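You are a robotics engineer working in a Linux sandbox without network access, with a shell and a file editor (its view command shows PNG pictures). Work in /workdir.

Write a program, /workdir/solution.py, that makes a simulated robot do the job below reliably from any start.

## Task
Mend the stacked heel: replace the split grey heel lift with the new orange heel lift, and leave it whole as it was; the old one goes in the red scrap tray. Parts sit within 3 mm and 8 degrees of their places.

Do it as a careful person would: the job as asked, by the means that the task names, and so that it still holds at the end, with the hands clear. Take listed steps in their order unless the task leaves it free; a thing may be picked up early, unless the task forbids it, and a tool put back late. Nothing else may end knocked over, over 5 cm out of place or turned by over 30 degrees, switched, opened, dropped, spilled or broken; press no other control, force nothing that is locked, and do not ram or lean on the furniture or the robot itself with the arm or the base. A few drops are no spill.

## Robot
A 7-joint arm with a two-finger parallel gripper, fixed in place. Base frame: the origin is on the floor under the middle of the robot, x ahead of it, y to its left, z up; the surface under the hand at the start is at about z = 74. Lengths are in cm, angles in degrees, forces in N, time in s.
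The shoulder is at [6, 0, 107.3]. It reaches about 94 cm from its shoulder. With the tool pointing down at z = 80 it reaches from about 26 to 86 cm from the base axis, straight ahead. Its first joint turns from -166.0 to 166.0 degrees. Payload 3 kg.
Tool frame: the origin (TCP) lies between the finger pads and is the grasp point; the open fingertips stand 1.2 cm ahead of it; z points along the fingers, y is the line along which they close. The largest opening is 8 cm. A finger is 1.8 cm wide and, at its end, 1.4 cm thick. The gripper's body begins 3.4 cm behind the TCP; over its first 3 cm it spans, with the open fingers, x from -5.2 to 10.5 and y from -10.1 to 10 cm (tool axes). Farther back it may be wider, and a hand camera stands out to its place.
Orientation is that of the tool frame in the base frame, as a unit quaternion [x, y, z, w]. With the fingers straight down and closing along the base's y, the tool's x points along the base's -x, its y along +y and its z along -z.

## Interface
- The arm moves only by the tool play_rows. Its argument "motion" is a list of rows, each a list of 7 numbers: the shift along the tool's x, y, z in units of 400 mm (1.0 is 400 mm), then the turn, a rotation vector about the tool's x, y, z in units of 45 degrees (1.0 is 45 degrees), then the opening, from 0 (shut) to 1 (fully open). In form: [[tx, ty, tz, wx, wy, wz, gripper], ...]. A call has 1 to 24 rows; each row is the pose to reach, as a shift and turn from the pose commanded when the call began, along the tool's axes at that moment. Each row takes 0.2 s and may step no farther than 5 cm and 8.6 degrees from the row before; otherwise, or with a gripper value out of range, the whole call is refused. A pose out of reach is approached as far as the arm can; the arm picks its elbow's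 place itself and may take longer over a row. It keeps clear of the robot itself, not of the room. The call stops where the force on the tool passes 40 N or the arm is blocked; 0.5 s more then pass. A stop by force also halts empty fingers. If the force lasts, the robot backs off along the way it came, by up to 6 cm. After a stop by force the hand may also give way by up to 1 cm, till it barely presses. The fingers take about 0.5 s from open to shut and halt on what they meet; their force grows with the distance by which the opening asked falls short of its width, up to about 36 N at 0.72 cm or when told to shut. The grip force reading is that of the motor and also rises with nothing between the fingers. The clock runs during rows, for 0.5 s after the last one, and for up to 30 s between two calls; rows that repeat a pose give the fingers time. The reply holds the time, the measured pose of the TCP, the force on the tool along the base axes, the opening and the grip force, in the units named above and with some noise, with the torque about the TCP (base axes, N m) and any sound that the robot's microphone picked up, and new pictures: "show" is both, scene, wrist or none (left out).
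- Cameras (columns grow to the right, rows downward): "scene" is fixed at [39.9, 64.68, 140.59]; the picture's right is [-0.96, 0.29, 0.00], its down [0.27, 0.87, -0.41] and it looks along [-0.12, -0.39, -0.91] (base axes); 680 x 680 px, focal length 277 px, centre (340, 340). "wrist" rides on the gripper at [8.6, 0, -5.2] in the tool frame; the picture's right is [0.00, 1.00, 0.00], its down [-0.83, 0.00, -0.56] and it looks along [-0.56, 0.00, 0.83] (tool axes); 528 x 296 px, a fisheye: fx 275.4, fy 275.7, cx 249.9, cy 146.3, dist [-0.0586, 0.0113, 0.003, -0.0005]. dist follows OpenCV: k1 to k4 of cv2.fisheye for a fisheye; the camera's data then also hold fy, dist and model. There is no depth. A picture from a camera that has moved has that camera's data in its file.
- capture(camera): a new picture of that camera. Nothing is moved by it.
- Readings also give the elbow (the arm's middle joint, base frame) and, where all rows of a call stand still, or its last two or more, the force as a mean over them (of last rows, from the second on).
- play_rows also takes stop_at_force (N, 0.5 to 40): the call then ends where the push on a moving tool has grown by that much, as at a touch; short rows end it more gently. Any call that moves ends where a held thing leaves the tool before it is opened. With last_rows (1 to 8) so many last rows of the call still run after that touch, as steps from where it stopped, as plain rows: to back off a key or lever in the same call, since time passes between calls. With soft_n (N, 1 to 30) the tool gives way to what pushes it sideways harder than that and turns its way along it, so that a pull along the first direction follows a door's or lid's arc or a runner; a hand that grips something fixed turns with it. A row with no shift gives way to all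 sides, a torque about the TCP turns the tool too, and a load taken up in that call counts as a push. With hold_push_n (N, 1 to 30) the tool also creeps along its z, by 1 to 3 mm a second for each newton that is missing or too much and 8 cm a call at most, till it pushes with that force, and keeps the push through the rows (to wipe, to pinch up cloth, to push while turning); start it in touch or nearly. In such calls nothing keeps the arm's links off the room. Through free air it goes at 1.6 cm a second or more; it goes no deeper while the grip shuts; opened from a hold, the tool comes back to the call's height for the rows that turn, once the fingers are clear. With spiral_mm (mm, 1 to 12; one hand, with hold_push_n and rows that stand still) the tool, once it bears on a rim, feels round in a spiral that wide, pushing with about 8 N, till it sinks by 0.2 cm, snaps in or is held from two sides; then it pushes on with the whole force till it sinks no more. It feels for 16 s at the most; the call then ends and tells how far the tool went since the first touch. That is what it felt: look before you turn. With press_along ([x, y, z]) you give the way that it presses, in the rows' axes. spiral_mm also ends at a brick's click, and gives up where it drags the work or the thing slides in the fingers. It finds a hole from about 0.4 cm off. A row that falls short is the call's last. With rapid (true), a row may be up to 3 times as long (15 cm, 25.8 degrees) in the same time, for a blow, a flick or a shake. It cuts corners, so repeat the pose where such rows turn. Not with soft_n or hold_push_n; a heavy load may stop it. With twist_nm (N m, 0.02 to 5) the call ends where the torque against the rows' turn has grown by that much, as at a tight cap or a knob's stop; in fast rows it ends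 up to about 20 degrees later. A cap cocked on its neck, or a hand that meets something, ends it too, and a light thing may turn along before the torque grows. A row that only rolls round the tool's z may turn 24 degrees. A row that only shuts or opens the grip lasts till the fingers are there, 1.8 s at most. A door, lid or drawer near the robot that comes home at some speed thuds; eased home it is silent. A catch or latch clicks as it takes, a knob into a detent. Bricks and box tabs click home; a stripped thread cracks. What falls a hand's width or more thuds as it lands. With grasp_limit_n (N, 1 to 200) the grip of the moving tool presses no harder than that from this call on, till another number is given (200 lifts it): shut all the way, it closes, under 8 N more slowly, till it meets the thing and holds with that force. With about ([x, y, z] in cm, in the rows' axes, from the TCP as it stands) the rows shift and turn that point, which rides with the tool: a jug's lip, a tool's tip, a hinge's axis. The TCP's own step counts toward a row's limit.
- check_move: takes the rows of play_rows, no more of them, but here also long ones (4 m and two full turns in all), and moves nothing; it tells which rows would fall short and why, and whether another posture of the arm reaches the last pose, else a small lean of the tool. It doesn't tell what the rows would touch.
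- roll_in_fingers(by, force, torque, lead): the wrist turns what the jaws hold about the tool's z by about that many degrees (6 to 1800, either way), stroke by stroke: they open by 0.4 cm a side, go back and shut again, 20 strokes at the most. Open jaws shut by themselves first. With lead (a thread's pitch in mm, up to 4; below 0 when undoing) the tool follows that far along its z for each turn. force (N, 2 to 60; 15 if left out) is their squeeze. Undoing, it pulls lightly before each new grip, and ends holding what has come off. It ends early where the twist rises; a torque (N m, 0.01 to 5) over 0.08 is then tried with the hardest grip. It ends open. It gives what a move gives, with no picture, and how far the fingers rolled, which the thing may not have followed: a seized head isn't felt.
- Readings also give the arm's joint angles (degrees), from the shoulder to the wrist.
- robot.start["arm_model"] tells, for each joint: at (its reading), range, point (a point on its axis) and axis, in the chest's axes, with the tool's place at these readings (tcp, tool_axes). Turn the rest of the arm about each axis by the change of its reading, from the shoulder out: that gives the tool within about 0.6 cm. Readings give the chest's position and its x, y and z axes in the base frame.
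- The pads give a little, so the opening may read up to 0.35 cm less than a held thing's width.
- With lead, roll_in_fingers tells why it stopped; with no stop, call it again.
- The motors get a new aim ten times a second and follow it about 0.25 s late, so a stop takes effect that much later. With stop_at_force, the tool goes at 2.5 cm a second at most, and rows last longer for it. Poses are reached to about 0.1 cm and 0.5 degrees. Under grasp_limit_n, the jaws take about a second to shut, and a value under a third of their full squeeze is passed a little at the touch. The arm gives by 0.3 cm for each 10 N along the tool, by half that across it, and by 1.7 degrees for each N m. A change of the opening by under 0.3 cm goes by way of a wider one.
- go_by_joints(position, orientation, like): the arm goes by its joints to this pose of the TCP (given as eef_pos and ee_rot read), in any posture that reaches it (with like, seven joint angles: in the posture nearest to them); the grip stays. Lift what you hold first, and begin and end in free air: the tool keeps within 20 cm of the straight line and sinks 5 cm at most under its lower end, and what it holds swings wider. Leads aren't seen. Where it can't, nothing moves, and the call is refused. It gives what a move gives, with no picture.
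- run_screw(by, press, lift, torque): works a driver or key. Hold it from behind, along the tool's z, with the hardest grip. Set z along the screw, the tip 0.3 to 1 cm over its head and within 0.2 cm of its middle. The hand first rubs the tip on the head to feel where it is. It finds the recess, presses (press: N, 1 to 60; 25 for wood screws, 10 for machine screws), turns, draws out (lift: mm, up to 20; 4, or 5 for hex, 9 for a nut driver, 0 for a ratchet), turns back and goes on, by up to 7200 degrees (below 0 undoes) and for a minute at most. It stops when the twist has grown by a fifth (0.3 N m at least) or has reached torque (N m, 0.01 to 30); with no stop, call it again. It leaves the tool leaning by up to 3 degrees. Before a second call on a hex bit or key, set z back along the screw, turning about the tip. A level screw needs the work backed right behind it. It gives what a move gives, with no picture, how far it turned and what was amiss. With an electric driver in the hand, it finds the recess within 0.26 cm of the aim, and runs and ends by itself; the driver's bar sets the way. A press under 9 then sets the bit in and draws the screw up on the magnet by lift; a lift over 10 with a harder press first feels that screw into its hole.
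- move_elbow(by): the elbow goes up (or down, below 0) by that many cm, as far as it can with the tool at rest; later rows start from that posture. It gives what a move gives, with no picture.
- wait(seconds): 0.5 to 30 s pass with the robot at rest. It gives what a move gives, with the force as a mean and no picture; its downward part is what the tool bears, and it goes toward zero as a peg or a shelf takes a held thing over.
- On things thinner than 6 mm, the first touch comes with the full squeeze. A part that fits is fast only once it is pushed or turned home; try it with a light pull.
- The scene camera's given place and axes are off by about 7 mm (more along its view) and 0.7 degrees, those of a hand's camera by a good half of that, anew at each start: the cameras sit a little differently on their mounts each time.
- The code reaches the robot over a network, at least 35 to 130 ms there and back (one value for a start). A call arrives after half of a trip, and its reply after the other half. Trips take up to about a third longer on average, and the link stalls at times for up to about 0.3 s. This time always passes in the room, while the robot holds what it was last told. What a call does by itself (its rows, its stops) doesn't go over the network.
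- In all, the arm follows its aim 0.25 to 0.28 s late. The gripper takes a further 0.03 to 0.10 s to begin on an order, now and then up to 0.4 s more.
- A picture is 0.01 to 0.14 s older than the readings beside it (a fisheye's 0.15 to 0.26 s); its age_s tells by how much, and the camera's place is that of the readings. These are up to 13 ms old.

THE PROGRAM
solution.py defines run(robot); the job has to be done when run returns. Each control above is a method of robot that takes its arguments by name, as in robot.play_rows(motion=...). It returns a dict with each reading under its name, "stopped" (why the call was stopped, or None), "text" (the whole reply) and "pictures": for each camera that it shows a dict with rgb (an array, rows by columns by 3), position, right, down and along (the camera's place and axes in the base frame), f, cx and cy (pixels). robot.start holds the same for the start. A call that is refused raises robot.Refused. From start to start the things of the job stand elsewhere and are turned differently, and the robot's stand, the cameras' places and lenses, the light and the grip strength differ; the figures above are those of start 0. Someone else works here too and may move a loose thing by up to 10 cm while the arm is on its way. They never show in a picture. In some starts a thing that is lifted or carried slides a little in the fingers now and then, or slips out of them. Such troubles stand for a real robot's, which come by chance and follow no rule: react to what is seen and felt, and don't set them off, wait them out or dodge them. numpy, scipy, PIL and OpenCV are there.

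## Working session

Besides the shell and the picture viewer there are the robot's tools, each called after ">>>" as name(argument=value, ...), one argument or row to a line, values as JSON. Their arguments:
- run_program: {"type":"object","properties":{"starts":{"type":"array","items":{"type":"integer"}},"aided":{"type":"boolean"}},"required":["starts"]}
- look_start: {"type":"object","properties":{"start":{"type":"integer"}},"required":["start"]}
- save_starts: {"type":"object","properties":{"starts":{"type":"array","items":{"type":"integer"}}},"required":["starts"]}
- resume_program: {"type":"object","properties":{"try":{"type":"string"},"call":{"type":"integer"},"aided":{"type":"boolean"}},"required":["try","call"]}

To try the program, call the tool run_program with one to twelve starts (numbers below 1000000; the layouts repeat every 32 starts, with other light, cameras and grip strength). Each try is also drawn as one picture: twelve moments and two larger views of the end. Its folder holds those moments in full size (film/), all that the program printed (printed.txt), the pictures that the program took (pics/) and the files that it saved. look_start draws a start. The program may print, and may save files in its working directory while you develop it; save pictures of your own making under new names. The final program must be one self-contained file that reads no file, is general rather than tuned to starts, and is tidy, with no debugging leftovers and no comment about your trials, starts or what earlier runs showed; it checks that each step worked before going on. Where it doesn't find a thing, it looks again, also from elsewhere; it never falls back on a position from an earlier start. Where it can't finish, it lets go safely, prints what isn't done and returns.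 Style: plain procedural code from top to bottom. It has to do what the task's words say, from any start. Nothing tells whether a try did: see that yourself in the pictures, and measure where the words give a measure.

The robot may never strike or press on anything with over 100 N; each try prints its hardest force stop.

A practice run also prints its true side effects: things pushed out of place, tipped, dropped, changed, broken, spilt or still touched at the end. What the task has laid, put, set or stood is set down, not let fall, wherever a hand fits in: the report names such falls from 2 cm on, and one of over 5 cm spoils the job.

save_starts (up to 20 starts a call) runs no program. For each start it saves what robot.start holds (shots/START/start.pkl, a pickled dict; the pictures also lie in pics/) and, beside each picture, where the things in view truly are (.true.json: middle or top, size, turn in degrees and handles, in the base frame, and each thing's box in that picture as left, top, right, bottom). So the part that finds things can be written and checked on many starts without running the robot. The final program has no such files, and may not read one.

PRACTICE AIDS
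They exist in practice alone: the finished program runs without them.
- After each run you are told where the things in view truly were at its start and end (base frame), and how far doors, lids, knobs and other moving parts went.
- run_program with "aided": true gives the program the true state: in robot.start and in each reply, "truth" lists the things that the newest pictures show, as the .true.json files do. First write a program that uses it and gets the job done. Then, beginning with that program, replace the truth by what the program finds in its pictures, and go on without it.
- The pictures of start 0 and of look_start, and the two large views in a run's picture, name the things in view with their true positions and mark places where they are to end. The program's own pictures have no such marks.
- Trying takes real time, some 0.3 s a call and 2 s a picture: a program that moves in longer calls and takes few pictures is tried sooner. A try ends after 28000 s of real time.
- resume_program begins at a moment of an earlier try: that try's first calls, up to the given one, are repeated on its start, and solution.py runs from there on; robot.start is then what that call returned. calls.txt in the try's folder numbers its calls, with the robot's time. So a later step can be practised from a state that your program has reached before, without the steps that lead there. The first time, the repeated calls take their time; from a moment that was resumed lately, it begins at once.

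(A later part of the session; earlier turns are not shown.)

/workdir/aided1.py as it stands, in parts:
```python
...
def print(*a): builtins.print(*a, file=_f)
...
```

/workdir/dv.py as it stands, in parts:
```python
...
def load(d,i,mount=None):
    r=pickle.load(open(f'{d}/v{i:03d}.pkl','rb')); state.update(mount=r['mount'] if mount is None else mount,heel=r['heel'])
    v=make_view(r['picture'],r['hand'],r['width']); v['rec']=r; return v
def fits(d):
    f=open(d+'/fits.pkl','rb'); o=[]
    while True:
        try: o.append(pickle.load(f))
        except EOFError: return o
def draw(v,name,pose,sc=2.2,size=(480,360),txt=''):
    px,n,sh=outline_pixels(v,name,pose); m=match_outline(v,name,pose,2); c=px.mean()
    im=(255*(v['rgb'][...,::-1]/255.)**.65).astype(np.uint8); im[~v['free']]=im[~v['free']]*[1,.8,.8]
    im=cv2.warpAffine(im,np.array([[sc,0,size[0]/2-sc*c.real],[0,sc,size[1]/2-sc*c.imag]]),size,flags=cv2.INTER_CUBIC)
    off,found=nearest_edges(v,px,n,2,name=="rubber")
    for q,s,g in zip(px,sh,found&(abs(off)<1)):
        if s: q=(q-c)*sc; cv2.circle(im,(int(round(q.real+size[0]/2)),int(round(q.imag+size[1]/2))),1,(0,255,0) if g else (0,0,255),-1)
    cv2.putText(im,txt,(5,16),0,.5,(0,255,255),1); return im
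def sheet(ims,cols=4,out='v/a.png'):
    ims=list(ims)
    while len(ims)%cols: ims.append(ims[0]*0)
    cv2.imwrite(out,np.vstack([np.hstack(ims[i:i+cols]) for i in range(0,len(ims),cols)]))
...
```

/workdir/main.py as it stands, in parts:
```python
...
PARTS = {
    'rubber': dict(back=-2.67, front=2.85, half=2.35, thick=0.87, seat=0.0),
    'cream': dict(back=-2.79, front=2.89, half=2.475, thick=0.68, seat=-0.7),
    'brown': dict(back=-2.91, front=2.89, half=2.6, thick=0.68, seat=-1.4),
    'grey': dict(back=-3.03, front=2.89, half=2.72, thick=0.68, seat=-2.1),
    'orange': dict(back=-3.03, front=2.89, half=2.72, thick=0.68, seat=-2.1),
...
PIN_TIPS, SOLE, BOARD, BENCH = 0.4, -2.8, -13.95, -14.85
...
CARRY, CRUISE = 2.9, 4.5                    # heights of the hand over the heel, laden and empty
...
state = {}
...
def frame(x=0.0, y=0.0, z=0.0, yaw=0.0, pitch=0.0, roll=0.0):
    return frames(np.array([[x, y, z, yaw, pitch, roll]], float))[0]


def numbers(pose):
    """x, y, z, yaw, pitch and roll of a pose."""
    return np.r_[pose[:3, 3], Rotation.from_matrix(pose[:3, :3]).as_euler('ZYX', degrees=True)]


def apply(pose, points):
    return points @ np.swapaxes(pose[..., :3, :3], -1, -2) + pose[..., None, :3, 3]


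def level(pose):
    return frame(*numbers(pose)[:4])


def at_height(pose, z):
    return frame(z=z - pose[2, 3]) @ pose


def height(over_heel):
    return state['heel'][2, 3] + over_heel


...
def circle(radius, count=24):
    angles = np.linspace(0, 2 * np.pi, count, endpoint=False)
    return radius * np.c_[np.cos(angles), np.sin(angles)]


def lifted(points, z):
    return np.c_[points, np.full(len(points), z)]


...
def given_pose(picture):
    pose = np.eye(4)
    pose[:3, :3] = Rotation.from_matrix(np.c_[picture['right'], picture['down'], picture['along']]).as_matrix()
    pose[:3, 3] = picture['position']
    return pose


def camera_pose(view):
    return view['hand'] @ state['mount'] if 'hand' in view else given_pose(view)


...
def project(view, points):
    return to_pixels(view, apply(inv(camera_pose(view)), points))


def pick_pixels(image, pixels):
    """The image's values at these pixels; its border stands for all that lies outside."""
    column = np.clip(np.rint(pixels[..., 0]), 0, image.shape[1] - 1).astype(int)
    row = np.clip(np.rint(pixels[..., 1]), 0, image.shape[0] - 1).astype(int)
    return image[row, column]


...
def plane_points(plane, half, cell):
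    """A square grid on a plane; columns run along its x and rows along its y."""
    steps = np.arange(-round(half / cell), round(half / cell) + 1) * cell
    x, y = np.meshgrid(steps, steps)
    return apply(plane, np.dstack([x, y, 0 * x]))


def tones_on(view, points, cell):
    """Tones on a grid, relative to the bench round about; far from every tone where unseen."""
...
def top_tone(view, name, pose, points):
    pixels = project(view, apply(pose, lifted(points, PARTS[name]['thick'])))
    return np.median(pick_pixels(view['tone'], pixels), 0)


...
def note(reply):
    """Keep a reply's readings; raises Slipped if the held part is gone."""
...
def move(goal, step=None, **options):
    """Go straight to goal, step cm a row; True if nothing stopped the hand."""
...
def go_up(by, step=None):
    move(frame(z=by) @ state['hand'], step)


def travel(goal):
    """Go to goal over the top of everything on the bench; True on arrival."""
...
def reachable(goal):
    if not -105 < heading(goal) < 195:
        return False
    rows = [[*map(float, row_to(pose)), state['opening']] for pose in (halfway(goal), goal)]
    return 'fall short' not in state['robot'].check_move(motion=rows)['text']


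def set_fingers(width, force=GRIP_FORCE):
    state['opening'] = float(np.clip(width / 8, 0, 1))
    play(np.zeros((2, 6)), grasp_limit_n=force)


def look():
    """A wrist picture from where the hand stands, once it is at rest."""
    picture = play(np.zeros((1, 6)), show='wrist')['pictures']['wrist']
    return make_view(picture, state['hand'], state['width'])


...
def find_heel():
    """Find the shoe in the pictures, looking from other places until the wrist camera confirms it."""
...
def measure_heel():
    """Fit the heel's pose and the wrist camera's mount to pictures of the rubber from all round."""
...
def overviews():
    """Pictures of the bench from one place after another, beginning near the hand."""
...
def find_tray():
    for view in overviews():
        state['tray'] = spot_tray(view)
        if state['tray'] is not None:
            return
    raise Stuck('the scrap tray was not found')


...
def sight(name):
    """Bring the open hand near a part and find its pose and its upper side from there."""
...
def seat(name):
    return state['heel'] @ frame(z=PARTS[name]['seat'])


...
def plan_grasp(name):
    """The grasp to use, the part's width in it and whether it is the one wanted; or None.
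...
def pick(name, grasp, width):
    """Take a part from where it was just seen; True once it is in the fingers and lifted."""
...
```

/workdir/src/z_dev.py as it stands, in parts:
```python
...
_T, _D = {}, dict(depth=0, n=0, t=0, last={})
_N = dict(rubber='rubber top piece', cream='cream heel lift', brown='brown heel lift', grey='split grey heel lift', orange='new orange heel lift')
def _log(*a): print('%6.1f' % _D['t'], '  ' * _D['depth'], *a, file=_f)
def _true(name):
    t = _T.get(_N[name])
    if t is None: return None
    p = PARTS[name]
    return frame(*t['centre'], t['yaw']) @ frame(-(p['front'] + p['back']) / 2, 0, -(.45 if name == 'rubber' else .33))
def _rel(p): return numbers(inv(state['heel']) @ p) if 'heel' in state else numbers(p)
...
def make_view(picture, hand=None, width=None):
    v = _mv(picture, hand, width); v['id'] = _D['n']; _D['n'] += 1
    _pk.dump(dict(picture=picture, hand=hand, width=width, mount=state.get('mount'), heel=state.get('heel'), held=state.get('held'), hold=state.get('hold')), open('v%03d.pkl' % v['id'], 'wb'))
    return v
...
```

```bash
cd /workdir && python - <<'E'
s=open('src/z_dev.py').read()
s=s.replace("hold=state.get('hold'))","hold=state.get('hold'), truth=state['reply'].get('truth'), all=dict(_T), tray=state.get('tray'), places=dict(state['places']))")
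open('src/z_dev.py','w').write(s)
open('src/z_collect.py','w').write('''

# ---- practice only: scatter the parts and photograph them
def _job(robot):
    rng = np.random.default_rng(int(robot.start['pictures']['scene']['rgb'].sum()))
    state.clear()
    state.update(robot=robot, held=None, opening=1.0, latched=True, tray=None, places={}, upturned={}, failed=[])
    note(robot.start)
    state['mount'] = inv(state['hand']) @ given_pose(robot.start['pictures']['wrist'])
    find_heel(); measure_heel(); find_tray()
    for name in ('rubber', 'cream', 'brown', 'grey'):
        try:
            state['places'][name] = seat(name)
            sight(name); g, w, _ = plan_grasp(name); pick(name, g, w)
            x, y = [(rng.uniform(-16, -3), rng.uniform(-14, 14)), (rng.uniform(-7, 9), rng.choice([-1, 1]) * rng.uniform(3.5, 9)), (rng.uniform(-4, 10), rng.uniform(-26, -8))][rng.choice(3, p=[.35, .4, .25])]
            goal = state['heel'] @ frame(x, y, 5.5, rng.uniform(-50, 50)) @ frame(pitch=rng.choice([0, 0, -25, 25]), roll=rng.choice([0, 0, 0, -15, 15]))
            go_up(height(5.5) - state['hand'][2, 3]); move(goal)
            _log('NOTE drop', name, _rel(goal))
            state['held'] = None; set_fingers(8); move(level(goal))
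        except Slipped:
            set_fingers(8)
    robot.wait(seconds=1)
    for view in overviews(): pass
    for name in _N:
        t = _true(name)
        if t is None: _log('NOTE unseen', name); continue
        _log('NOTE lies', name, _rel(t), _T[_N[name]]['tilt'])
        for yaw in (0, 60 * rng.choice([-1, 1])):
            g = at_height(frame(*t[:3, 3], numbers(state['heel'])[3] + yaw), height(CRUISE))
            if reachable(g) and travel(g): look()
_run = _job
''')
E
cat > build.sh <<'E'
cd /workdir
cat src/[a-e]_*.py > main.py
if [ "$1" = final ]; then cp main.py solution.py; elif [ -n "$1" ]; then cat main.py src/z_dev.py src/z_$1.py > solution.py; else cat main.py src/z_dev.py > solution.py; fi
python -c "import ast;ast.parse(open('solution.py').read())" && wc -l main.py
E
sh build.sh collect
```

```text
1003 main.py
```

>>> run_program(
  starts=[10,11,12,14,17,19,20,22,23,24,26,27],
  aided=true,
)

```text
start 10: the program ran to its end; ended at 188 s after 150 calls; force stops 0; side effects: hl worn was dropped, not set down; picture: runs/013_start10/film.png
truly, at the start (base frame, cm): beige heel lift middle [33.3, 67.3, 86.3], turned 45.0 degrees; new orange heel lift middle [51.1, 61.0, 76.0], turned 45.0 degrees; brown heel lift middle [33.4, 67.4, 87.7], turned 45.0 degrees; cream heel lift middle [33.5, 67.4, 88.4], turned 45.0 degrees; rubber top piece middle [33.5, 67.5, 89.3], turned 45.0 degrees; split grey heel lift middle [33.4, 67.3, 87.0], turned 45.0 degrees; scrap top [60.2, 53.2, 75.3], turned -45.0 degrees
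truly, at the end (base frame, cm): beige heel lift middle [33.3, 67.3, 86.3], turned 45.0 degrees; new orange heel lift middle [51.1, 61.0, 76.0], turned 45.0 degrees; brown heel lift middle [44.4, 59.8, 75.9], turned 71.0 degrees; cream heel lift middle [31.7, 88.1, 75.6], turned 173.0 degrees; rubber top piece middle [40.7, 56.8, 75.3], turned 0.0 degrees; split grey heel lift middle [38.4, 56.3, 76.1], turned 47.0 degrees; scrap top [60.2, 53.2, 75.3], turned -45.0 degrees; heeling stand middle [39.7, 73.7, 82.1], turned 45.0 degrees; red scrap tray middle [60.2, 53.2, 76.3], turned -45.0 degrees; heel board middle [39.7, 73.7, 74.8], turned -45.0 degrees; heel leaflet middle [61.8, 89.6, 87.3], turned -44.0 degrees

start 11: the program crashed; ended at 184 s after 149 calls; force stops 0; side effects: none; picture: runs/013_start11/film.png
truly, at the start (base frame, cm): beige heel lift middle [40.4, 46.1, 86.3], turned 45.0 degrees; new orange heel lift middle [58.1, 39.8, 76.0], turned 45.0 degrees; brown heel lift middle [40.5, 46.2, 87.7], turned 45.0 degrees; cream heel lift middle [40.5, 46.2, 88.4], turned 45.0 degrees; rubber top piece middle [40.6, 46.2, 89.3], turned 45.0 degrees; split grey heel lift middle [40.5, 46.1, 87.0], turned 45.0 degrees; scrap top [67.3, 32.0, 75.3], turned -45.0 degrees; heeling stand middle [46.8, 52.5, 82.1], turned 45.0 degrees; heel board middle [46.8, 52.5, 74.8], turned -45.0 degrees
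truly, at the end (base frame, cm): beige heel lift middle [40.4, 46.1, 86.3], turned 45.0 degrees; new orange heel lift middle [58.1, 39.8, 76.0], turned 45.0 degrees; brown heel lift middle [40.5, 46.2, 87.7], turned 45.0 degrees; cream heel lift middle [40.5, 46.2, 88.4], turned 45.0 degrees; split grey heel lift middle [40.5, 46.1, 87.0], turned 45.0 degrees; heel leaflet middle [62.6, 75.8, 87.3], turned -41.0 degrees; heeling stand middle [46.8, 52.5, 82.1], turned 45.0 degrees; heel board middle [46.8, 52.5, 74.8], turned -45.0 degrees
Traceback (most recent call last):
  File "solution.py", line 1078, in run
    try: _run(robot)
         ~~~~^^^^^^^
  File "solution.py", line 1094, in _job
    sight(name); g, w, _ = plan_grasp(name); pick(name, g, w)
    ~~~~~^^^^^^
  File "solution.py", line 1030, in g
    try: r = f(*a, **k)
             ~^^^^^^^^^
  File "solution.py", line 675, in sight
    raise Stuck(f'the {name} part was not seen well enough')
<run_path>.Stuck: the cream part was not seen well enough

start 12: the program ran to its end; ended at 189 s after 149 calls; force stops 0; side effects: hl worn was dropped, not set down; picture: runs/013_start12/film.png
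truly, at the start (base frame, cm): beige heel lift middle [40.4, 60.2, 86.3], turned 45.0 degrees; new orange heel lift middle [58.1, 53.9, 76.0], turned 45.0 degrees; brown heel lift middle [40.5, 60.3, 87.7], turned 45.0 degrees; cream heel lift middle [40.5, 60.3, 88.4], turned 45.0 degrees; rubber top piece middle [40.6, 60.4, 89.3], turned 45.0 degrees; split grey heel lift middle [40.5, 60.3, 87.0], turned 45.0 degrees; scrap top [67.3, 46.1, 75.3], turned -45.0 degrees
truly, at the end (base frame, cm): beige heel lift middle [40.5, 60.2, 86.3], turned 45.0 degrees; new orange heel lift middle [57.7, 54.4, 76.0], turned 41.0 degrees; brown heel lift middle [43.5, 48.7, 75.0], turned 33.0 degrees; cream heel lift middle [27.6, 53.5, 74.3], turned 84.0 degrees; rubber top piece middle [30.6, 62.6, 75.3], turned -3.0 degrees; split grey heel lift middle [61.9, 53.0, 77.3], turned -2.0 degrees; scrap top [67.3, 46.1, 75.3], turned -45.0 degrees; heeling stand middle [46.8, 66.6, 82.1], turned 45.0 degrees; red scrap tray middle [67.3, 46.1, 76.3], turned -45.0 degrees; heel board middle [46.8, 66.6, 74.8], turned -45.0 degrees; heel leaflet middle [61.1, 90.2, 87.3], turned -43.0 degrees

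start 14: the program ran to its end; ended at 203 s after 155 calls; force stops 0; side effects: hl worn was dropped, not set down; picture: runs/013_start14/film.png
truly, at the start (base frame, cm): beige heel lift middle [76.2, 24.0, 86.3], turned 0.0 degrees; new orange heel lift middle [84.2, 7.0, 76.0], turned 0.0 degrees; brown heel lift middle [76.3, 24.0, 87.7], turned 0.0 degrees; cream heel lift middle [76.4, 24.0, 88.4], turned 0.0 degrees; rubber top piece middle [76.4, 24.0, 89.3], turned 0.0 degrees; split grey heel lift middle [76.2, 24.0, 87.0], turned 0.0 degrees; scrap top [85.2, -5.0, 75.3], turned -90.0 degrees
truly, at the end (base frame, cm): beige heel lift middle [76.2, 23.9, 86.3], turned 0.0 degrees; new orange heel lift middle [84.2, 7.0, 76.0], turned 0.0 degrees; brown heel lift middle [66.1, 22.1, 74.3], turned -28.0 degrees; cream heel lift middle [62.7, 17.2, 74.3], turned -40.0 degrees; rubber top piece middle [79.7, 17.7, 76.2], turned 30.0 degrees; split grey heel lift middle [62.2, 13.1, 74.9], turned -32.0 degrees; scrap top [85.2, -5.0, 75.3], turned -90.0 degrees; heeling stand middle [85.2, 24.0, 82.1], turned 0.0 degrees; red scrap tray middle [85.2, -5.0, 76.3], turned -90.0 degrees; heel board middle [85.2, 24.0, 74.8], turned -90.0 degrees; heel leaflet middle [113.4, 30.4, 87.3], turned -90.0 degrees

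start 17: the program crashed; ended at 394 s after 228 calls; force stops 0; side effects: none; picture: runs/013_start17/film.png
truly, at the start (base frame, cm): beige heel lift middle [40.4, 60.2, 86.3], turned 45.0 degrees; new orange heel lift middle [58.1, 53.9, 76.0], turned 45.0 degrees; brown heel lift middle [40.5, 60.3, 87.7], turned 45.0 degrees; cream heel lift middle [40.5, 60.3, 88.4], turned 45.0 degrees; rubber top piece middle [40.6, 60.4, 89.3], turned 45.0 degrees; split grey heel lift middle [40.5, 60.3, 87.0], turned 45.0 degrees; scrap top [67.3, 46.1, 75.3], turned -45.0 degrees
truly, at the end (base frame, cm): beige heel lift middle [40.4, 60.2, 86.3], turned 45.0 degrees; new orange heel lift middle [58.1, 53.9, 76.0], turned 45.0 degrees; brown heel lift middle [40.5, 60.3, 87.7], turned 45.0 degrees; cream heel lift middle [40.5, 60.3, 88.4], turned 44.0 degrees; rubber top piece middle [50.5, 61.8, 76.3], turned 5.0 degrees; split grey heel lift middle [40.5, 60.3, 87.0], turned 45.0 degrees; scrap top [67.3, 46.1, 75.3], turned -45.0 degrees; red scrap tray middle [67.3, 46.1, 76.3], turned -45.0 degrees
Traceback (most recent call last):
  File "solution.py", line 1078, in run
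    try: _run(robot)
         ~~~~^^^^^^^
  File "solution.py", line 1094, in _job
    sight(name); g, w, _ = plan_grasp(name); pick(name, g, w)
    ~~~~~^^^^^^
  File "solution.py", line 1030, in g
    try: r = f(*a, **k)
             ~^^^^^^^^^
  File "solution.py", line 655, in sight
    earlier = search(name)
  File "solution.py", line 1030, in g
    try: r = f(*a, **k)
             ~^^^^^^^^^
  File "solution.py", line 647, in search
    raise Stuck(f'the {name} part was not found')
<run_path>.Stuck: the brown part was not found

start 19: the program ran to its end; ended at 202 s after 158 calls; force stops 0; side effects: hl worn was dropped, not set down; picture: runs/013_start19/film.png
truly, at the start (base frame, cm): beige heel lift middle [36.9, 63.8, 86.3], turned 45.0 degrees; new orange heel lift middle [54.6, 57.4, 76.0], turned 45.0 degrees; brown heel lift middle [37.0, 63.8, 87.7], turned 45.0 degrees; cream heel lift middle [37.0, 63.9, 88.4], turned 45.0 degrees; rubber top piece middle [37.1, 63.9, 89.3], turned 45.0 degrees; split grey heel lift middle [36.9, 63.8, 87.0], turned 45.0 degrees; scrap top [63.8, 49.6, 75.3], turned -45.0 degrees
truly, at the end (base frame, cm): beige heel lift middle [37.0, 63.7, 86.3], turned 45.0 degrees; new orange heel lift middle [54.6, 57.4, 76.0], turned 45.0 degrees; brown heel lift middle [48.6, 51.6, 75.2], turned 12.0 degrees; cream heel lift middle [24.4, 57.5, 74.3], turned 60.0 degrees; rubber top piece middle [42.1, 50.4, 75.1], turned -23.0 degrees; split grey heel lift middle [34.3, 71.7, 75.7], turned 41.0 degrees; scrap top [63.8, 49.6, 75.3], turned -45.0 degrees; heeling stand middle [43.3, 70.1, 82.1], turned 45.0 degrees; red scrap tray middle [63.8, 49.6, 76.3], turned -45.0 degrees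; heel board middle [43.3, 70.1, 74.8], turned -45.0 degrees; heel leaflet middle [63.8, 87.5, 87.3], turned -41.0 degrees

start 20: the program ran to its end; ended at 184 s after 144 calls; force stops 0; side effects: hl worn was dropped, not set down; picture: runs/013_start20/film.png
truly, at the start (base frame, cm): beige heel lift middle [36.9, 63.8, 86.3], turned 45.0 degrees; new orange heel lift middle [54.6, 57.4, 76.0], turned 45.0 degrees; brown heel lift middle [37.0, 63.8, 87.7], turned 45.0 degrees; cream heel lift middle [37.0, 63.9, 88.4], turned 45.0 degrees; rubber top piece middle [37.1, 63.9, 89.3], turned 45.0 degrees; split grey heel lift middle [36.9, 63.8, 87.0], turned 45.0 degrees; scrap top [63.8, 49.6, 75.3], turned -45.0 degrees
truly, at the end (base frame, cm): beige heel lift middle [36.9, 63.8, 86.3], turned 45.0 degrees; new orange heel lift middle [54.6, 57.4, 76.0], turned 45.0 degrees; brown heel lift middle [38.5, 44.6, 74.3], turned 41.0 degrees; cream heel lift middle [40.5, 56.0, 75.2], turned 12.0 degrees; rubber top piece middle [8.4, 61.8, 74.4], turned 4.0 degrees; split grey heel lift middle [45.3, 61.3, 75.9], turned 87.0 degrees; scrap top [63.8, 49.6, 75.3], turned -45.0 degrees; heeling stand middle [43.3, 70.1, 82.1], turned 45.0 degrees; red scrap tray middle [63.8, 49.6, 76.3], turned -45.0 degrees; heel board middle [43.3, 70.1, 74.8], turned -45.0 degrees; heel leaflet middle [61.5, 91.9, 87.3], turned -45.0 degrees

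start 22: the program ran to its end; ended at 199 s after 151 calls; force stops 0; side effects: hl worn was dropped, not set down; picture: runs/013_start22/film.png
truly, at the start (base frame, cm): beige heel lift middle [43.9, 56.7, 86.3], turned 45.0 degrees; new orange heel lift middle [61.7, 50.4, 76.0], turned 45.0 degrees; brown heel lift middle [44.0, 56.8, 87.7], turned 45.0 degrees; cream heel lift middle [44.1, 56.8, 88.4], turned 45.0 degrees; rubber top piece middle [44.1, 56.9, 89.3], turned 45.0 degrees; split grey heel lift middle [44.0, 56.7, 87.0], turned 45.0 degrees; scrap top [70.8, 42.6, 75.3], turned -45.0 degrees
truly, at the end (base frame, cm): beige heel lift middle [44.0, 56.7, 86.3], turned 45.0 degrees; new orange heel lift middle [61.7, 50.4, 76.0], turned 45.0 degrees; brown heel lift middle [52.0, 52.8, 75.2], turned 51.0 degrees; cream heel lift middle [58.1, 38.0, 75.2], turned 3.0 degrees; rubber top piece middle [63.3, 40.6, 77.3], turned -18.0 degrees; split grey heel lift middle [51.8, 54.0, 76.3], turned 104.0 degrees; scrap top [70.8, 42.6, 75.3], turned -45.0 degrees; heeling stand middle [50.3, 63.1, 82.1], turned 45.0 degrees; red scrap tray middle [70.8, 42.6, 76.3], turned -45.0 degrees; heel board middle [50.3, 63.1, 74.8], turned -45.0 degrees; heel leaflet middle [63.7, 88.8, 87.3], turned -42.0 degrees

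start 23: the program ran to its end; ended at 182 s after 144 calls; force stops 0; side effects: hl worn was dropped, not set down; picture: runs/013_start23/film.png
truly, at the start (base frame, cm): beige heel lift middle [26.3, 60.2, 86.3], turned 45.0 degrees; new orange heel lift middle [44.0, 53.9, 76.0], turned 45.0 degrees; brown heel lift middle [26.4, 60.3, 87.7], turned 45.0 degrees; cream heel lift middle [26.4, 60.3, 88.4], turned 45.0 degrees; rubber top piece middle [26.4, 60.4, 89.3], turned 45.0 degrees; split grey heel lift middle [26.3, 60.3, 87.0], turned 45.0 degrees; scrap top [53.2, 46.1, 75.3], turned -45.0 degrees; red scrap tray middle [53.2, 46.1, 76.3], turned -45.0 degrees
truly, at the end (base frame, cm): beige heel lift middle [26.3, 60.2, 86.3], turned 45.0 degrees; new orange heel lift middle [44.2, 54.3, 76.0], turned 43.0 degrees; brown heel lift middle [15.2, 56.8, 74.3], turned 174.0 degrees; cream heel lift middle [37.0, 53.9, 75.2], turned 141.0 degrees; rubber top piece middle [22.8, 67.6, 76.0], turned 19.0 degrees; split grey heel lift middle [40.9, 48.7, 75.2], turned 46.0 degrees; scrap top [53.2, 46.1, 75.3], turned -45.0 degrees; heeling stand middle [32.7, 66.6, 82.1], turned 45.0 degrees; red scrap tray middle [53.2, 46.1, 76.3], turned -45.0 degrees; heel board middle [32.7, 66.6, 74.8], turned -45.0 degrees; heel leaflet middle [56.2, 81.1, 87.3], turned -42.0 degrees

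start 24: the program ran to its end; ended at 194 s after 151 calls; force stops 0; side effects: hl worn was dropped, not set down; picture: runs/013_start24/film.png
truly, at the start (base frame, cm): beige heel lift middle [29.8, 56.7, 86.3], turned 45.0 degrees; new orange heel lift middle [47.5, 50.4, 76.0], turned 45.0 degrees; brown heel lift middle [29.9, 56.8, 87.7], turned 45.0 degrees; cream heel lift middle [29.9, 56.8, 88.4], turned 45.0 degrees; rubber top piece middle [30.0, 56.9, 89.3], turned 45.0 degrees; split grey heel lift middle [29.9, 56.7, 87.0], turned 45.0 degrees; scrap top [56.7, 42.6, 75.3], turned -45.0 degrees; red scrap tray middle [56.7, 42.6, 76.3], turned -45.0 degrees; heeling stand middle [36.2, 63.1, 82.1], turned 45.0 degrees
truly, at the end (base frame, cm): beige heel lift middle [29.9, 56.6, 86.3], turned 45.0 degrees; new orange heel lift middle [47.5, 50.4, 76.0], turned 45.0 degrees; brown heel lift middle [26.0, 63.0, 76.0], turned 55.0 degrees; cream heel lift middle [31.7, 47.6, 75.2], turned 33.0 degrees; rubber top piece middle [34.7, 54.7, 76.8], turned 21.0 degrees; split grey heel lift middle [35.0, 51.0, 76.6], turned -152.0 degrees; scrap top [56.7, 42.6, 75.3], turned -45.0 degrees; heeling stand middle [36.2, 63.1, 82.1], turned 45.0 degrees; red scrap tray middle [56.7, 42.6, 76.3], turned -45.0 degrees; heel board middle [36.2, 63.1, 74.8], turned -45.0 degrees; heel leaflet middle [55.8, 82.8, 87.3], turned -43.0 degrees

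start 26: the program ran to its end; ended at 186 s after 140 calls; force stops 0; side effects: hl worn was dropped, not set down; picture: runs/013_start26/film.png
truly, at the start (base frame, cm): beige heel lift middle [40.4, 60.2, 86.3], turned 45.0 degrees; new orange heel lift middle [58.1, 53.9, 76.0], turned 45.0 degrees; brown heel lift middle [40.5, 60.3, 87.7], turned 45.0 degrees; cream heel lift middle [40.5, 60.3, 88.4], turned 45.0 degrees; rubber top piece middle [40.6, 60.4, 89.3], turned 45.0 degrees; split grey heel lift middle [40.5, 60.3, 87.0], turned 45.0 degrees; scrap top [67.3, 46.1, 75.3], turned -45.0 degrees; heeling stand middle [46.8, 66.6, 82.1], turned 45.0 degrees
truly, at the end (base frame, cm): beige heel lift middle [40.4, 60.3, 86.3], turned 45.0 degrees; new orange heel lift middle [58.1, 53.9, 76.0], turned 45.0 degrees; brown heel lift middle [36.2, 55.2, 74.9], turned 45.0 degrees; cream heel lift middle [18.3, 46.2, 74.3], turned 161.0 degrees; rubber top piece middle [42.1, 52.9, 75.3], turned 81.0 degrees; split grey heel lift middle [49.5, 58.2, 75.9], turned 80.0 degrees; scrap top [67.3, 46.1, 75.3], turned -45.0 degrees; heeling stand middle [46.8, 66.6, 82.1], turned 45.0 degrees; red scrap tray middle [67.3, 46.1, 76.3], turned -45.0 degrees; heel board middle [46.8, 66.6, 74.8], turned -45.0 degrees; heel leaflet middle [62.1, 89.3, 87.3], turned -41.0 degrees

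start 27: the program ran to its end; ended at 305 s after 187 calls; force stops 0; side effects: hl worn was dropped, not set down; picture: runs/013_start27/film.png
truly, at the start (base frame, cm): beige heel lift middle [36.9, 56.7, 86.3], turned 45.0 degrees; new orange heel lift middle [54.6, 50.4, 76.0], turned 45.0 degrees; brown heel lift middle [36.9, 56.8, 87.7], turned 45.0 degrees; cream heel lift middle [37.0, 56.8, 88.4], turned 45.0 degrees; rubber top piece middle [37.0, 56.9, 89.3], turned 45.0 degrees; split grey heel lift middle [36.9, 56.7, 87.0], turned 45.0 degrees; scrap top [63.8, 42.6, 75.3], turned -45.0 degrees
truly, at the end (base frame, cm): beige heel lift middle [36.9, 56.7, 86.3], turned 45.0 degrees; new orange heel lift middle [54.4, 50.5, 76.0], turned 49.0 degrees; brown heel lift middle [31.7, 37.9, 74.3], turned 141.0 degrees; cream heel lift middle [36.5, 64.9, 76.1], turned 31.0 degrees; rubber top piece middle [57.8, 47.4, 76.1], turned 47.0 degrees; split grey heel lift middle [24.0, 62.1, 75.2], turned 10.0 degrees; scrap top [63.8, 42.6, 75.3], turned -45.0 degrees; heeling stand middle [43.3, 63.1, 82.1], turned 45.0 degrees; red scrap tray middle [63.8, 42.6, 76.3], turned -45.0 degrees; heel board middle [43.2, 63.1, 74.8], turned -45.0 degrees; heel leaflet middle [63.5, 81.7, 87.3], turned -43.0 degrees
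```

```bash
cd /workdir && grep -n -A8 "sight cream" runs/013_start11/log.txt | cut -c1-220 | head -14; grep -n -A26 "sight cream" runs/013_start17/log.txt | cut -c1-220 | head -40;  grep -n -B1 -A3 "sight " runs/013_start27/log.txt | cut -c1-220 | head -50; grep -h "NOTE lies" runs/013*/log.txt | cut -c1-100
```

```text
27:  60.8  sight cream
28-  62.4    fit v12 cream [ 0.38 -0.03 -0.16 -0.23  0.    0.  ] 0.46 rubber [-1.94 -0.14 -0.24] err [ 0.44 -0.08  0.67 -0.22] 0
29-  62.4    fit v12 cream [ 0.39 -0.04 -0.22 -0.18 -3.77  0.1 ] 0.67 rubber [-1.94 -0.16 -0.23] err [ 0.45 -0.08  0.61 -0.17] 0
30-  62.4    fit v12 cream [  0.17 -32.02 -13.13 115.76   0.     0.  ] 0.35 cream [-0.07  0.03  0.04] err [  0.23 -32.07 -12.3  115.76] 0
31-  62.4    fit v12 cream [  0.41 -31.97 -13.12 117.94  -1.39   7.69] 0.48 cream [-0.09  0.03  0.04] err [  0.47 -32.02 -12.29 117.95] 0
32-  62.4    fit v12 cream [ 18.96 -26.33 -13.52  81.84   0.     0.  ] 0.33 cream [0.13 0.01 0.01] err [ 19.03 -26.38 -12.69  81.85] 0
33-  62.4    fit v12 cream [ 17.93 -27.97 -12.39  84.02   4.52   8.69] 0.45 cream [0.12 0.01 0.01] err [ 17.99 -28.01 -11.56  84.03] 0
34-  62.4    fit v12 cream [ -4.5   -0.13 -14.24  88.91   0.     0.  ] 0.39 cream [ 0.04  0.01 -0.01] err [ -4.44  -0.18 -13.41  88.92] 0
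35-  62.4    fit v12 cream [ -3.84   0.05 -14.62  89.72   1.36  40.58] 0.52 cream [ 0.19 -0.   -0.01] err [ -3.78   0.   -13.79  89.73] 0
29:  64.7  sight cream
30-  67.2    fit v12 cream [-0.05 -0.02 -0.69  0.22  0.    0.  ] 0.94 cream [ 0.2  -0.04  0.  ] err [-0.05  0.04  0.15  0.08] 0
31-  67.2  pick cream [0.7  0.   1.28 0.   0.   0.  ] 4.95 gap 0.16
32-  76.3  lower free left 0.03 [ 0.82 -0.11  0.61 -0.19 -0.15  0.06] [0.8, -0.1, 0.9]
33-  78.7  shut 4.88 [ 0.74 -0.01  0.56  0.32 -0.19  0.17] [0.1, -0.5, -0.9]
34-  80.8  STOP stopped in row 4: the held thing left the tool; the commanded pose is now the measured one [40.96, 60.7, 91.12] 1.34
35-  82.1  sight brown
36-  83.7    fit v13 brown [ 0.24  0.03 -1.14 -0.55  0.    0.  ] 0.75 cream [ 0.21 -0.04  0.01] err [ 0.26  0.02  0.4  -0.69] 0
37-  83.7    fit v13 brown [ 0.3   0.03 -1.17 -0.58 -1.76 -0.31] 0.89 cream [ 0.2  -0.04  0.01] err [ 0.32  0.02  0.37 -0.72] 0
38-  83.7    fit v13 brown [  0.3    1.75 -13.09  90.79   0.     0.  ] 0.42 grey [-0.64 -0.08 -0.12] err [  0.32   1.74 -11.55  90.65] 0
39-  83.7    fit v13 brown [ 20.48  -0.41 -14.08 -92.87   0.     0.  ] 0.28 sole [-0.42  0.15  0.21] err [ 20.5   -0.47 -12.54 -93.01] 0
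40-  83.7    fit v13 brown [ 19.64  -0.04 -13.79 -87.25   0.     0.  ] 0.36 sole [-0.41  0.14  0.21] err [ 19.66  -0.1  -12.25 -87.39] 0
41-  83.7    fit v13 brown [  0.66  -2.86 -14.27  94.12   0.     0.  ] 0.42 grey [-1.07 -0.11 -0.09] err [  0.67  -2.87 -12.73  93.98] 0
42-  83.7    fit v13 brown [  7.38   0.01  -0.06 -11.92   0.     0.  ] 0.42 sole [-0.29  0.12  0.14] err [  7.39  -0.02   1.48 -12.06] 0
43-  83.7    fit v13 brown [  9.74  -0.33  -0.11 168.86   0.     0.  ] 0.42 sole [-0.29  0.11  0.12] err [  9.76  -0.37   1.43 168.72] 0
44-  83.7    search brown
45-  90.4      fit v14 brown [  0.67   2.02 -14.06 -91.97   0.     0.  ] 0.32 rubber [-0.72 -0.28 -0.18] err [  0.69   2.01 -12.52 -92.11] 0
46-  90.4      fit v14 brown [   3.09    0.32  -13.8  -128.46    0.      0.  ] 0.35 brown [-0.73  0.36  0.2 ] err [   3.11    0.3   -12.26 -128.61] 0
47-  90.4      fit v14 brown [   4.24    0.36  -12.82 -123.91  -20.33  -23.27] 0.45 beige [-0.49  0.04  0.12] err [   4.26    0.34  -11.28 -124.05] 0
48-  90.4      fit v14 brown [  4.41  -1.22 -14.28 132.94   0.     0.  ] 0.32 brown [-0.96  0.2   0.16] err [  4.42  -1.25 -12.74 132.8 ] 0
49-  90.4      fit v14 brown [  4.98  -0.27 -13.43 123.05 -23.84  28.98] 0.49 grey [-0.7  -0.03 -0.06] err [  5.    -0.3  -11.89 122.91] 0
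50-  90.4      fit v14 brown [  8.38  10.7  -13.51  84.84   0.     0.  ] 0.38 cream [0.06 0.01 0.03] err [  8.42  10.67 -11.97  84.7 ] 0
51-  90.4      fit v14 brown [ 16.42  -6.36  -2.95 -39.9    0.     0.  ] 0.47 grey [-0.83 -0.1  -0.16] err [ 16.42  -6.41  -1.41 -40.04] 0
52-  90.4      fit v14 brown [-4.68 -0.1  -2.48 88.59  0.    0.  ] 0.47 rubber [-0.74 -0.28 -0.14] err [-4.66 -0.1  -0.94 88.45] 0
53-  96.7      fit v15 brown [  2.41   0.03 -13.49  32.04   0.     0.  ] 0.50 brown [-0.76  0.3   0.21] err [  2.43   0.01 -11.95  31.9 ] 0
54-  96.7      fit v15 brown [  3.44   0.34 -13.36  23.68  32.48  18.06] 0.60 beige [-0.28  0.05  0.12] err [  3.45   0.32 -11.82  23.54] 0
55-  96.7      fit v15 brown [   2.68    0.31  -13.94 -128.      0.      0.  ] 0.43 brown [-0.69  0.25  0.2 ] err [   2.7     0.29  -12.4  -128.14] 0
17-  42.5    spot_tray v10 -> [  8.65 -28.06 -13.95  90.12   0.     0.  ]
18:  42.5  sight rubber
19-  45.4    fit v11 rubber [-0.03 -0.02 -0.   -0.06  0.    0.  ] 1.00 rubber [-1.82 -0.16 -0.26] err [-0.02 -0.06  0.05  0.  ] 0
20-  45.4    holes [-0.01  0.02] 0
21-  45.4  pick rubber [0.7  0.   1.28 0.   0.   0.  ] 4.70 gap 0.03
--
28-  60.3  heard: thud
29:  61.5  sight cream
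30-  64.3    fit v12 cream [-0.06 -0.02 -0.69  0.09  0.    0.  ] 0.92 cream [ 0.25 -0.05  0.01] err [-0.02  0.    0.14  0.15] 0
31-  64.3  pick cream [0.7  0.   1.28 0.   0.   0.  ] 4.95 gap 0.15
32-  73.5  lower free left 0.00 [ 0.68  0.06  0.58 -0.29  0.13 -0.32] [-0.2, -0.6, 0.1]
--
37-  81.0  heard: thud
38:  82.5  sight brown
39-  85.1    fit v13 brown [-0.78 -0.04 -1.35  0.04  0.    0.  ] 0.54 brown [-0.75  0.28  0.08] err [-0.8  -0.01  0.18  0.11] 0
40-  85.1    fit v13 brown [-0.72 -0.   -1.33 -1.23 -4.48 11.24] 0.54 brown [-0.76  0.28  0.08] err [-0.74  0.02  0.2  -1.16] 0
41-  85.1    fit v13 brown [ 12.84   3.3  -14.01 176.41   0.     0.  ] 0.35 brown [-0.88  0.31  0.12] err [ 12.82   3.34 -12.48 176.47] 0
--
172- 207.2  heard: thud
173: 208.6  sight grey
174- 212.0    fit v25 grey [-0.08  0.1  -2.12 -0.62  0.    0.  ] 0.75 grey [-0.36 -0.1  -0.14] err [-0.02 -0.01  0.11 -0.56] 0
175- 212.0    fit v25 grey [-0.03  0.1  -2.17 -0.51 -1.35 -0.79] 0.85 grey [-0.35 -0.1  -0.14] err [ 0.03 -0.01  0.06 -0.45] 0
176- 212.0  pick grey [0.7  0.   1.28 0.   0.   0.  ] 5.44 gap 0.31
 159.3  NOTE lies rubber [ -2.43 -12.57 -14.06 -45.03   0.     0.  ] 0
 167.6  NOTE lies cream [ 13.45  15.81 -13.64 127.97   0.     0.  ] 7
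 167.6  NOTE lies brown [  2.38 -13.13 -13.34  25.97   0.     0.  ] 14
 174.4  NOTE lies grey [ -4.28 -11.36 -13.14   1.97   0.     0.  ] 180
 180.9  NOTE lies orange [  8.02 -17.03 -13.24  -0.03   0.     0.  ] 0
 156.8  NOTE lies rubber [ -5.47   8.7  -14.04 -48.1    0.     0.  ] 19
 163.4  NOTE lies cream [-14.01   4.3  -14.92  38.9    0.     0.  ] 0
 169.9  NOTE lies brown [ -6.14 -10.32 -14.22 -12.1    0.     0.  ] 13
 176.3  NOTE lies grey [  9.93 -20.36 -11.92 -47.1    0.     0.  ] 11
 182.4  NOTE lies orange [  7.98 -16.35 -13.22  -4.1    0.     0.  ] 0
 166.4  NOTE lies rubber [  3.3   -6.31 -13.16  29.92   0.     0.  ] 20
 175.9  NOTE lies cream [-13.66  -6.71 -14.94 -40.08   0.     0.  ] 0
 182.4  NOTE lies brown [-10.2   -1.85 -14.94 -28.08   0.     0.  ] 0
 189.0  NOTE lies grey [-14.07 -10.88 -14.34 -32.08   0.     0.  ] 169
 195.9  NOTE lies orange [  7.94 -16.97 -13.24  -0.08   0.     0.  ] 0
 167.9  NOTE lies rubber [ -5.95 -13.03 -14.25 -68.08   0.     0.  ] 16
 174.3  NOTE lies cream [-13.43   4.42 -14.93  14.92   0.     0.  ] 0
 181.3  NOTE lies brown [ -0.47 -16.88 -14.03 -33.08   0.     0.  ] 0
 188.0  NOTE lies grey [  3.73   7.44 -13.53  -4.08   0.     0.  ] 9
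 194.6  NOTE lies orange [  7.94 -17.02 -13.23  -0.08   0.     0.  ] 0
 152.8  NOTE lies rubber [-21.75  18.8  -14.98 -40.94   0.     0.  ] 0
 158.2  NOTE lies cream [ -3.1   -8.01 -14.06 -32.94   0.     0.  ] 0
 164.8  NOTE lies brown [-12.52 -14.7  -14.96  -3.94   0.     0.  ] 180
 171.2  NOTE lies grey [  4.13  -7.63 -13.36  42.06   0.     0.  ] 14
 177.5  NOTE lies orange [  7.98 -17.01 -13.26   0.06   0.     0.  ] 0
 165.3  NOTE lies rubber [  2.03 -25.   -12.05 -63.19   0.     0.  ] 55
 173.8  NOTE lies cream [ -3.48 -23.19 -14.03 -42.19   0.     0.  ] 0
 180.0  NOTE lies brown [  2.77  -8.47 -14.03   5.81   0.     0.  ] 180
 186.3  NOTE lies grey [  3.51  -7.42 -12.93  58.81   0.     0.  ] 173
 192.9  NOTE lies orange [  7.97 -17.04 -13.23  -0.19   0.     0.  ] 0
 148.7  NOTE lies rubber [  2.51   7.72 -13.35 -25.87   0.     0.  ] 14
 155.6  NOTE lies cream [  3.   -12.1  -14.03  96.13   0.     0.  ] 0
 161.8  NOTE lies brown [-10.42   5.39 -14.93 129.13   0.     0.  ] 0
 168.4  NOTE lies grey [  2.16 -18.48 -14.03   1.13   0.     0.  ] 0
 174.8  NOTE lies orange [  8.45 -16.85 -13.23  -1.87   0.     0.  ] 0
 160.8  NOTE lies rubber [  1.84  -4.82 -12.55 -23.94   0.     0.  ] 153
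 168.0  NOTE lies cream [ -5.27  -7.75 -14.03 -11.94   0.     0.  ] 0
 174.4  NOTE lies brown [  1.64   7.17 -13.23  10.06   0.     0.  ] 15
 180.8  NOTE lies grey [ -0.55  -7.67 -12.63 163.06   0.     0.  ] 156
 187.2  NOTE lies orange [  8.02 -16.94 -13.23   0.06   0.     0.  ] 0
 152.9  NOTE lies rubber [ -4.2   -6.41 -14.07  36.18   0.     0.  ] 0
 160.0  NOTE lies cream [-25.71   5.62 -14.95 116.18   0.     0.  ] 0
 166.5  NOTE lies brown [ -6.68  -0.57 -14.35   0.18   0.     0.  ] 12
 173.0  NOTE lies grey [  4.92  -7.77 -13.35  35.18   0.     0.  ] 13
 179.5  NOTE lies orange [  8.   -16.92 -13.25   0.18   0.     0.  ] 0
 271.9  NOTE lies rubber [  7.96 -21.4  -13.25   1.94   0.     0.  ] 21
 278.6  NOTE lies cream [  5.34   6.06 -13.13 -14.06   0.     0.  ] 159
 285.2  NOTE lies brown [-17.11  -9.62 -14.93  95.94   0.     0.  ] 0
 291.8  NOTE lies grey [ -5.36  12.88 -14.03 -35.06   0.     0.  ] 17
 298.4  NOTE lies orange [  7.91 -16.79 -13.23   3.94   0.     0.  ] 0
```

```bash
cd /workdir && sed -n 18,28p runs/013_start11/log.txt | cut -c1-200; python - <<'E'
from dv import *
ims=[]
for d,i,k in (('runs/013_start11',11,-1),('runs/013_start11',12,0),('runs/013_start27',13,0),('runs/013_start27',12,0),('runs/013_start17',13,0),('runs/013_start26',13,0)):
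    f=[f for f in fits(d) if f['view']==i][k]; v=load(d,i); ims.append(draw(v,f['name'],f['pose'],txt=f"{d[-7:]} v{i} {f['name']} {f['share']:.2f}"))
sheet(ims,3)
E
```

```text
  41.6  sight rubber
  44.6    fit v11 rubber [ 0.02  0.    0.01 -0.03  0.    0.  ] 1.00 rubber [-1.94 -0.15 -0.23] err [ 0.04  0.03  0.06 -0.02] 0
  44.6    holes [-0.01 -0.  ] 0
  44.6  pick rubber [0.7  0.   1.28 0.   0.   0.  ] 4.70 gap 0.05
  52.6  lower free left -0.08 [ 0.64  0.1   1.2   0.38 -0.33 -0.39] [0.2, -0.2, 0.9]
  57.4  shut 4.65 [ 0.7   0.02  1.24 -0.09  0.11  0.04] [-0.7, -0.4, 0.1]
  58.3  heard: pop
  58.3  pick -> True
  59.4  STOP stopped in row 3: the held thing left the tool; the commanded pose is now the measured one [41.03, 46.77, 92.88] 0.01
  60.8  sight cream
  62.4    fit v12 cream [ 0.38 -0.03 -0.16 -0.23  0.    0.  ] 0.46 rubber [-1.94 -0.14 -0.24] err [ 0.44 -0.08  0.67 -0.22] 0
```

View /workdir/v/a.png

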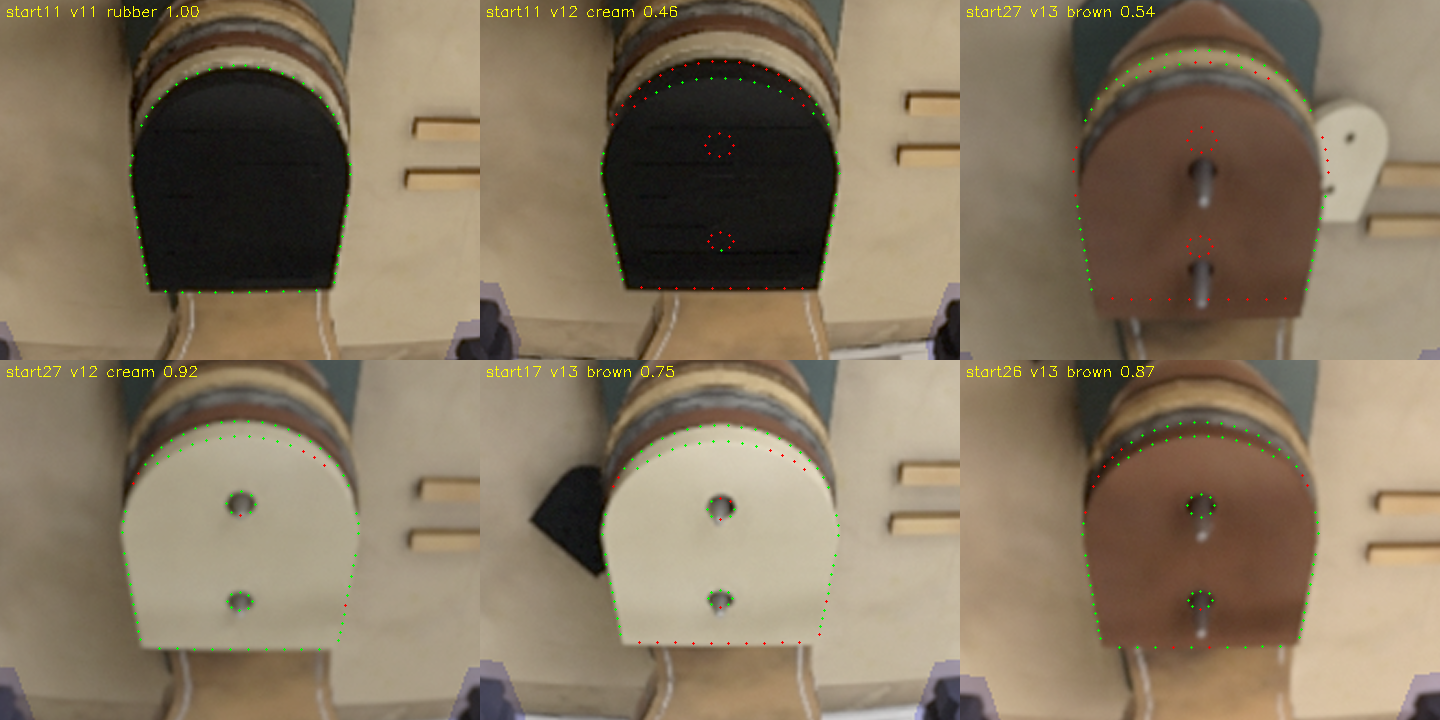

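```bash
cd /workdir && cat > ts.py <<'E'
from dv import *
N = dict(rubber='rubber top piece', cream='cream heel lift', brown='brown heel lift', grey='split grey heel lift', orange='new orange heel lift')
def cases(pat='runs/013*'):
    for d in sorted(glob.glob(pat)):
        L=open(d+'/log.txt').read()
        if 'NOTE lies' not in L: continue
        n=len(glob.glob(d+'/v0*.pkl')); last=pickle.load(open(f'{d}/v{n-1:03d}.pkl','rb'))
        first=max(f['view'] for f in fits(d))+1
        for i in range(first,n):
            v=load(d,i); v['tag']=f'{d[14:]}:{i}'; v['d']=d; v['i']=i; state['tray']=v['rec']['tray']; state['places']={}
            yield v,{k:last['all'][x] for k,x in N.items()}
def true(name,t):
    p=PARTS[name]
    return frame(*t['centre'], t['yaw']) @ frame(-(p['front'] + p['back']) / 2, 0, -(.45 if name == 'rubber' else .33))
def visible(v,name,t):
    pts=apply(true(name,t),lifted(np.vstack([circle(2.4),circle(1.0,8)]),.5)); eye=camera_pose(v)[:3,3]
    ok=pick_pixels(v['free'],project(v,pts))
    ray=pts[:,None]+(eye-pts)[:,None]*np.linspace(0,1,60)[None,:,None]; r=apply(inv(state['heel']),ray.reshape(-1,3)).reshape(ray.shape)
    blk=(r[...,0]>-3.5)&(r[...,0]<21)&(abs(r[...,1])<3.5)&(r[...,2]<0)&(r[...,2]>-8)
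    return (ok&~blk.any(1)).mean(),norm(eye-pts.mean(0))
if __name__=='__main__':
    import collections
    A=collections.defaultdict(list)
    for v,T in cases():
        grid=plane_points(state['heel']@frame(-20,0,BOARD+.7),45,.4); tn=tones_on(v,grid,.4)
        for k,t in T.items():
            vis,dist=visible(v,k,t)
            if vis<.95 or dist>55: continue
            p=true(k,t); near=norm(grid[...,:2]-p[:2,3],axis=2)<1.2
            A[k].append(np.r_[top_tone(v,k,p,circle(1.6)),np.median(tn[near],0),dist,t['tilt']])
    for k,a in A.items():
        a=np.array(a); print(k,len(a)); print(np.percentile(a,[2,10,50,90,98],axis=0))
E
python ts.py
```

```text
rubber 112
[[ -2.18  -0.17  -0.26  -2.16  -0.19  -0.28  23.82   0.  ]
 [ -1.94  -0.16  -0.26  -1.9   -0.17  -0.26  24.44   0.  ]
 [ -1.58  -0.14  -0.23  -1.49  -0.14  -0.24  32.18  19.  ]
 [ -0.46  -0.08  -0.15  -0.12  -0.09  -0.14  44.75  55.  ]
 [ -0.15   0.    -0.12  -0.01  -0.08  -0.12  52.01 153.  ]]
cream 109
[[  0.15  -0.08  -0.04   0.23  -0.08  -0.04  24.57   0.  ]
 [  0.24  -0.07  -0.03   0.31  -0.07  -0.03  25.33   0.  ]
 [  0.42  -0.05  -0.02   0.39  -0.05  -0.02  33.02   0.  ]
 [  0.6   -0.04   0.01   0.47  -0.04   0.    45.42   1.4 ]
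 [  0.66  -0.03   0.02   0.52  -0.04   0.01  51.17 159.  ]]
brown 118
[[ -0.91  -0.09  -0.12  -0.66  -0.1   -0.13  24.6    0.  ]
 [ -0.78   0.12   0.01  -0.61   0.12   0.01  25.33   0.  ]
 [ -0.52   0.26   0.1   -0.53   0.26   0.11  34.99  12.  ]
 [ -0.31   0.3    0.12  -0.41   0.29   0.13  47.1  180.  ]
 [ -0.22   0.32   0.15  -0.32   0.3    0.15  50.81 180.  ]]
grey 118
[[ -0.68  -0.12  -0.16  -0.79  -0.12  -0.16  22.76   0.  ]
 [ -0.56  -0.11  -0.15  -0.54  -0.11  -0.15  24.42   9.  ]
 [ -0.23  -0.1   -0.13  -0.26  -0.09  -0.13  31.09  17.  ]
 [ -0.01  -0.08  -0.11  -0.1   -0.08  -0.11  46.31 173.  ]
 [  0.09  -0.07  -0.1   -0.05  -0.07  -0.1   52.09 180.  ]]
orange 146
[[-0.43  0.34  0.42 -0.34  0.35  0.42 23.62  0.  ]
 [-0.37  0.37  0.46 -0.29  0.37  0.45 24.19  0.  ]
 [-0.16  0.39  0.48 -0.19  0.4   0.5  31.85  0.  ]
 [ 0.    0.42  0.51 -0.11  0.42  0.53 52.47  0.  ]
 [ 0.05  0.44  0.53 -0.06  0.43  0.54 53.94  0.  ]]
```

```bash
cd /workdir && cat > t2.py <<'E'
from ts import *
best={}
for v,T in cases():
    for k,t in T.items():
        if k=='orange': continue
        vis,dist=visible(v,k,t); s=vis-dist/200
        key=(v['d'],k)
        if key not in best or s>best[key][0]:
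            c=project(v,np.array([t['centre']]))[0]; sc=2.2
            im=cv2.warpAffine(np.ascontiguousarray(v['rgb'][...,::-1]),np.array([[sc,0,100-sc*c[0]],[0,sc,100-sc*c[1]]]),(200,200),flags=cv2.INTER_CUBIC)
            im=(255*(im/255.)**.75).astype(np.uint8); cv2.putText(im,f"{v['tag']} {k} {t['tilt']}",(2,12),0,.45,(0,255,255),1)
            best[key]=(s,im)
sheet([b[1] for b in best.values()],8)
E
python t2.py
```

```text
(no output)
```

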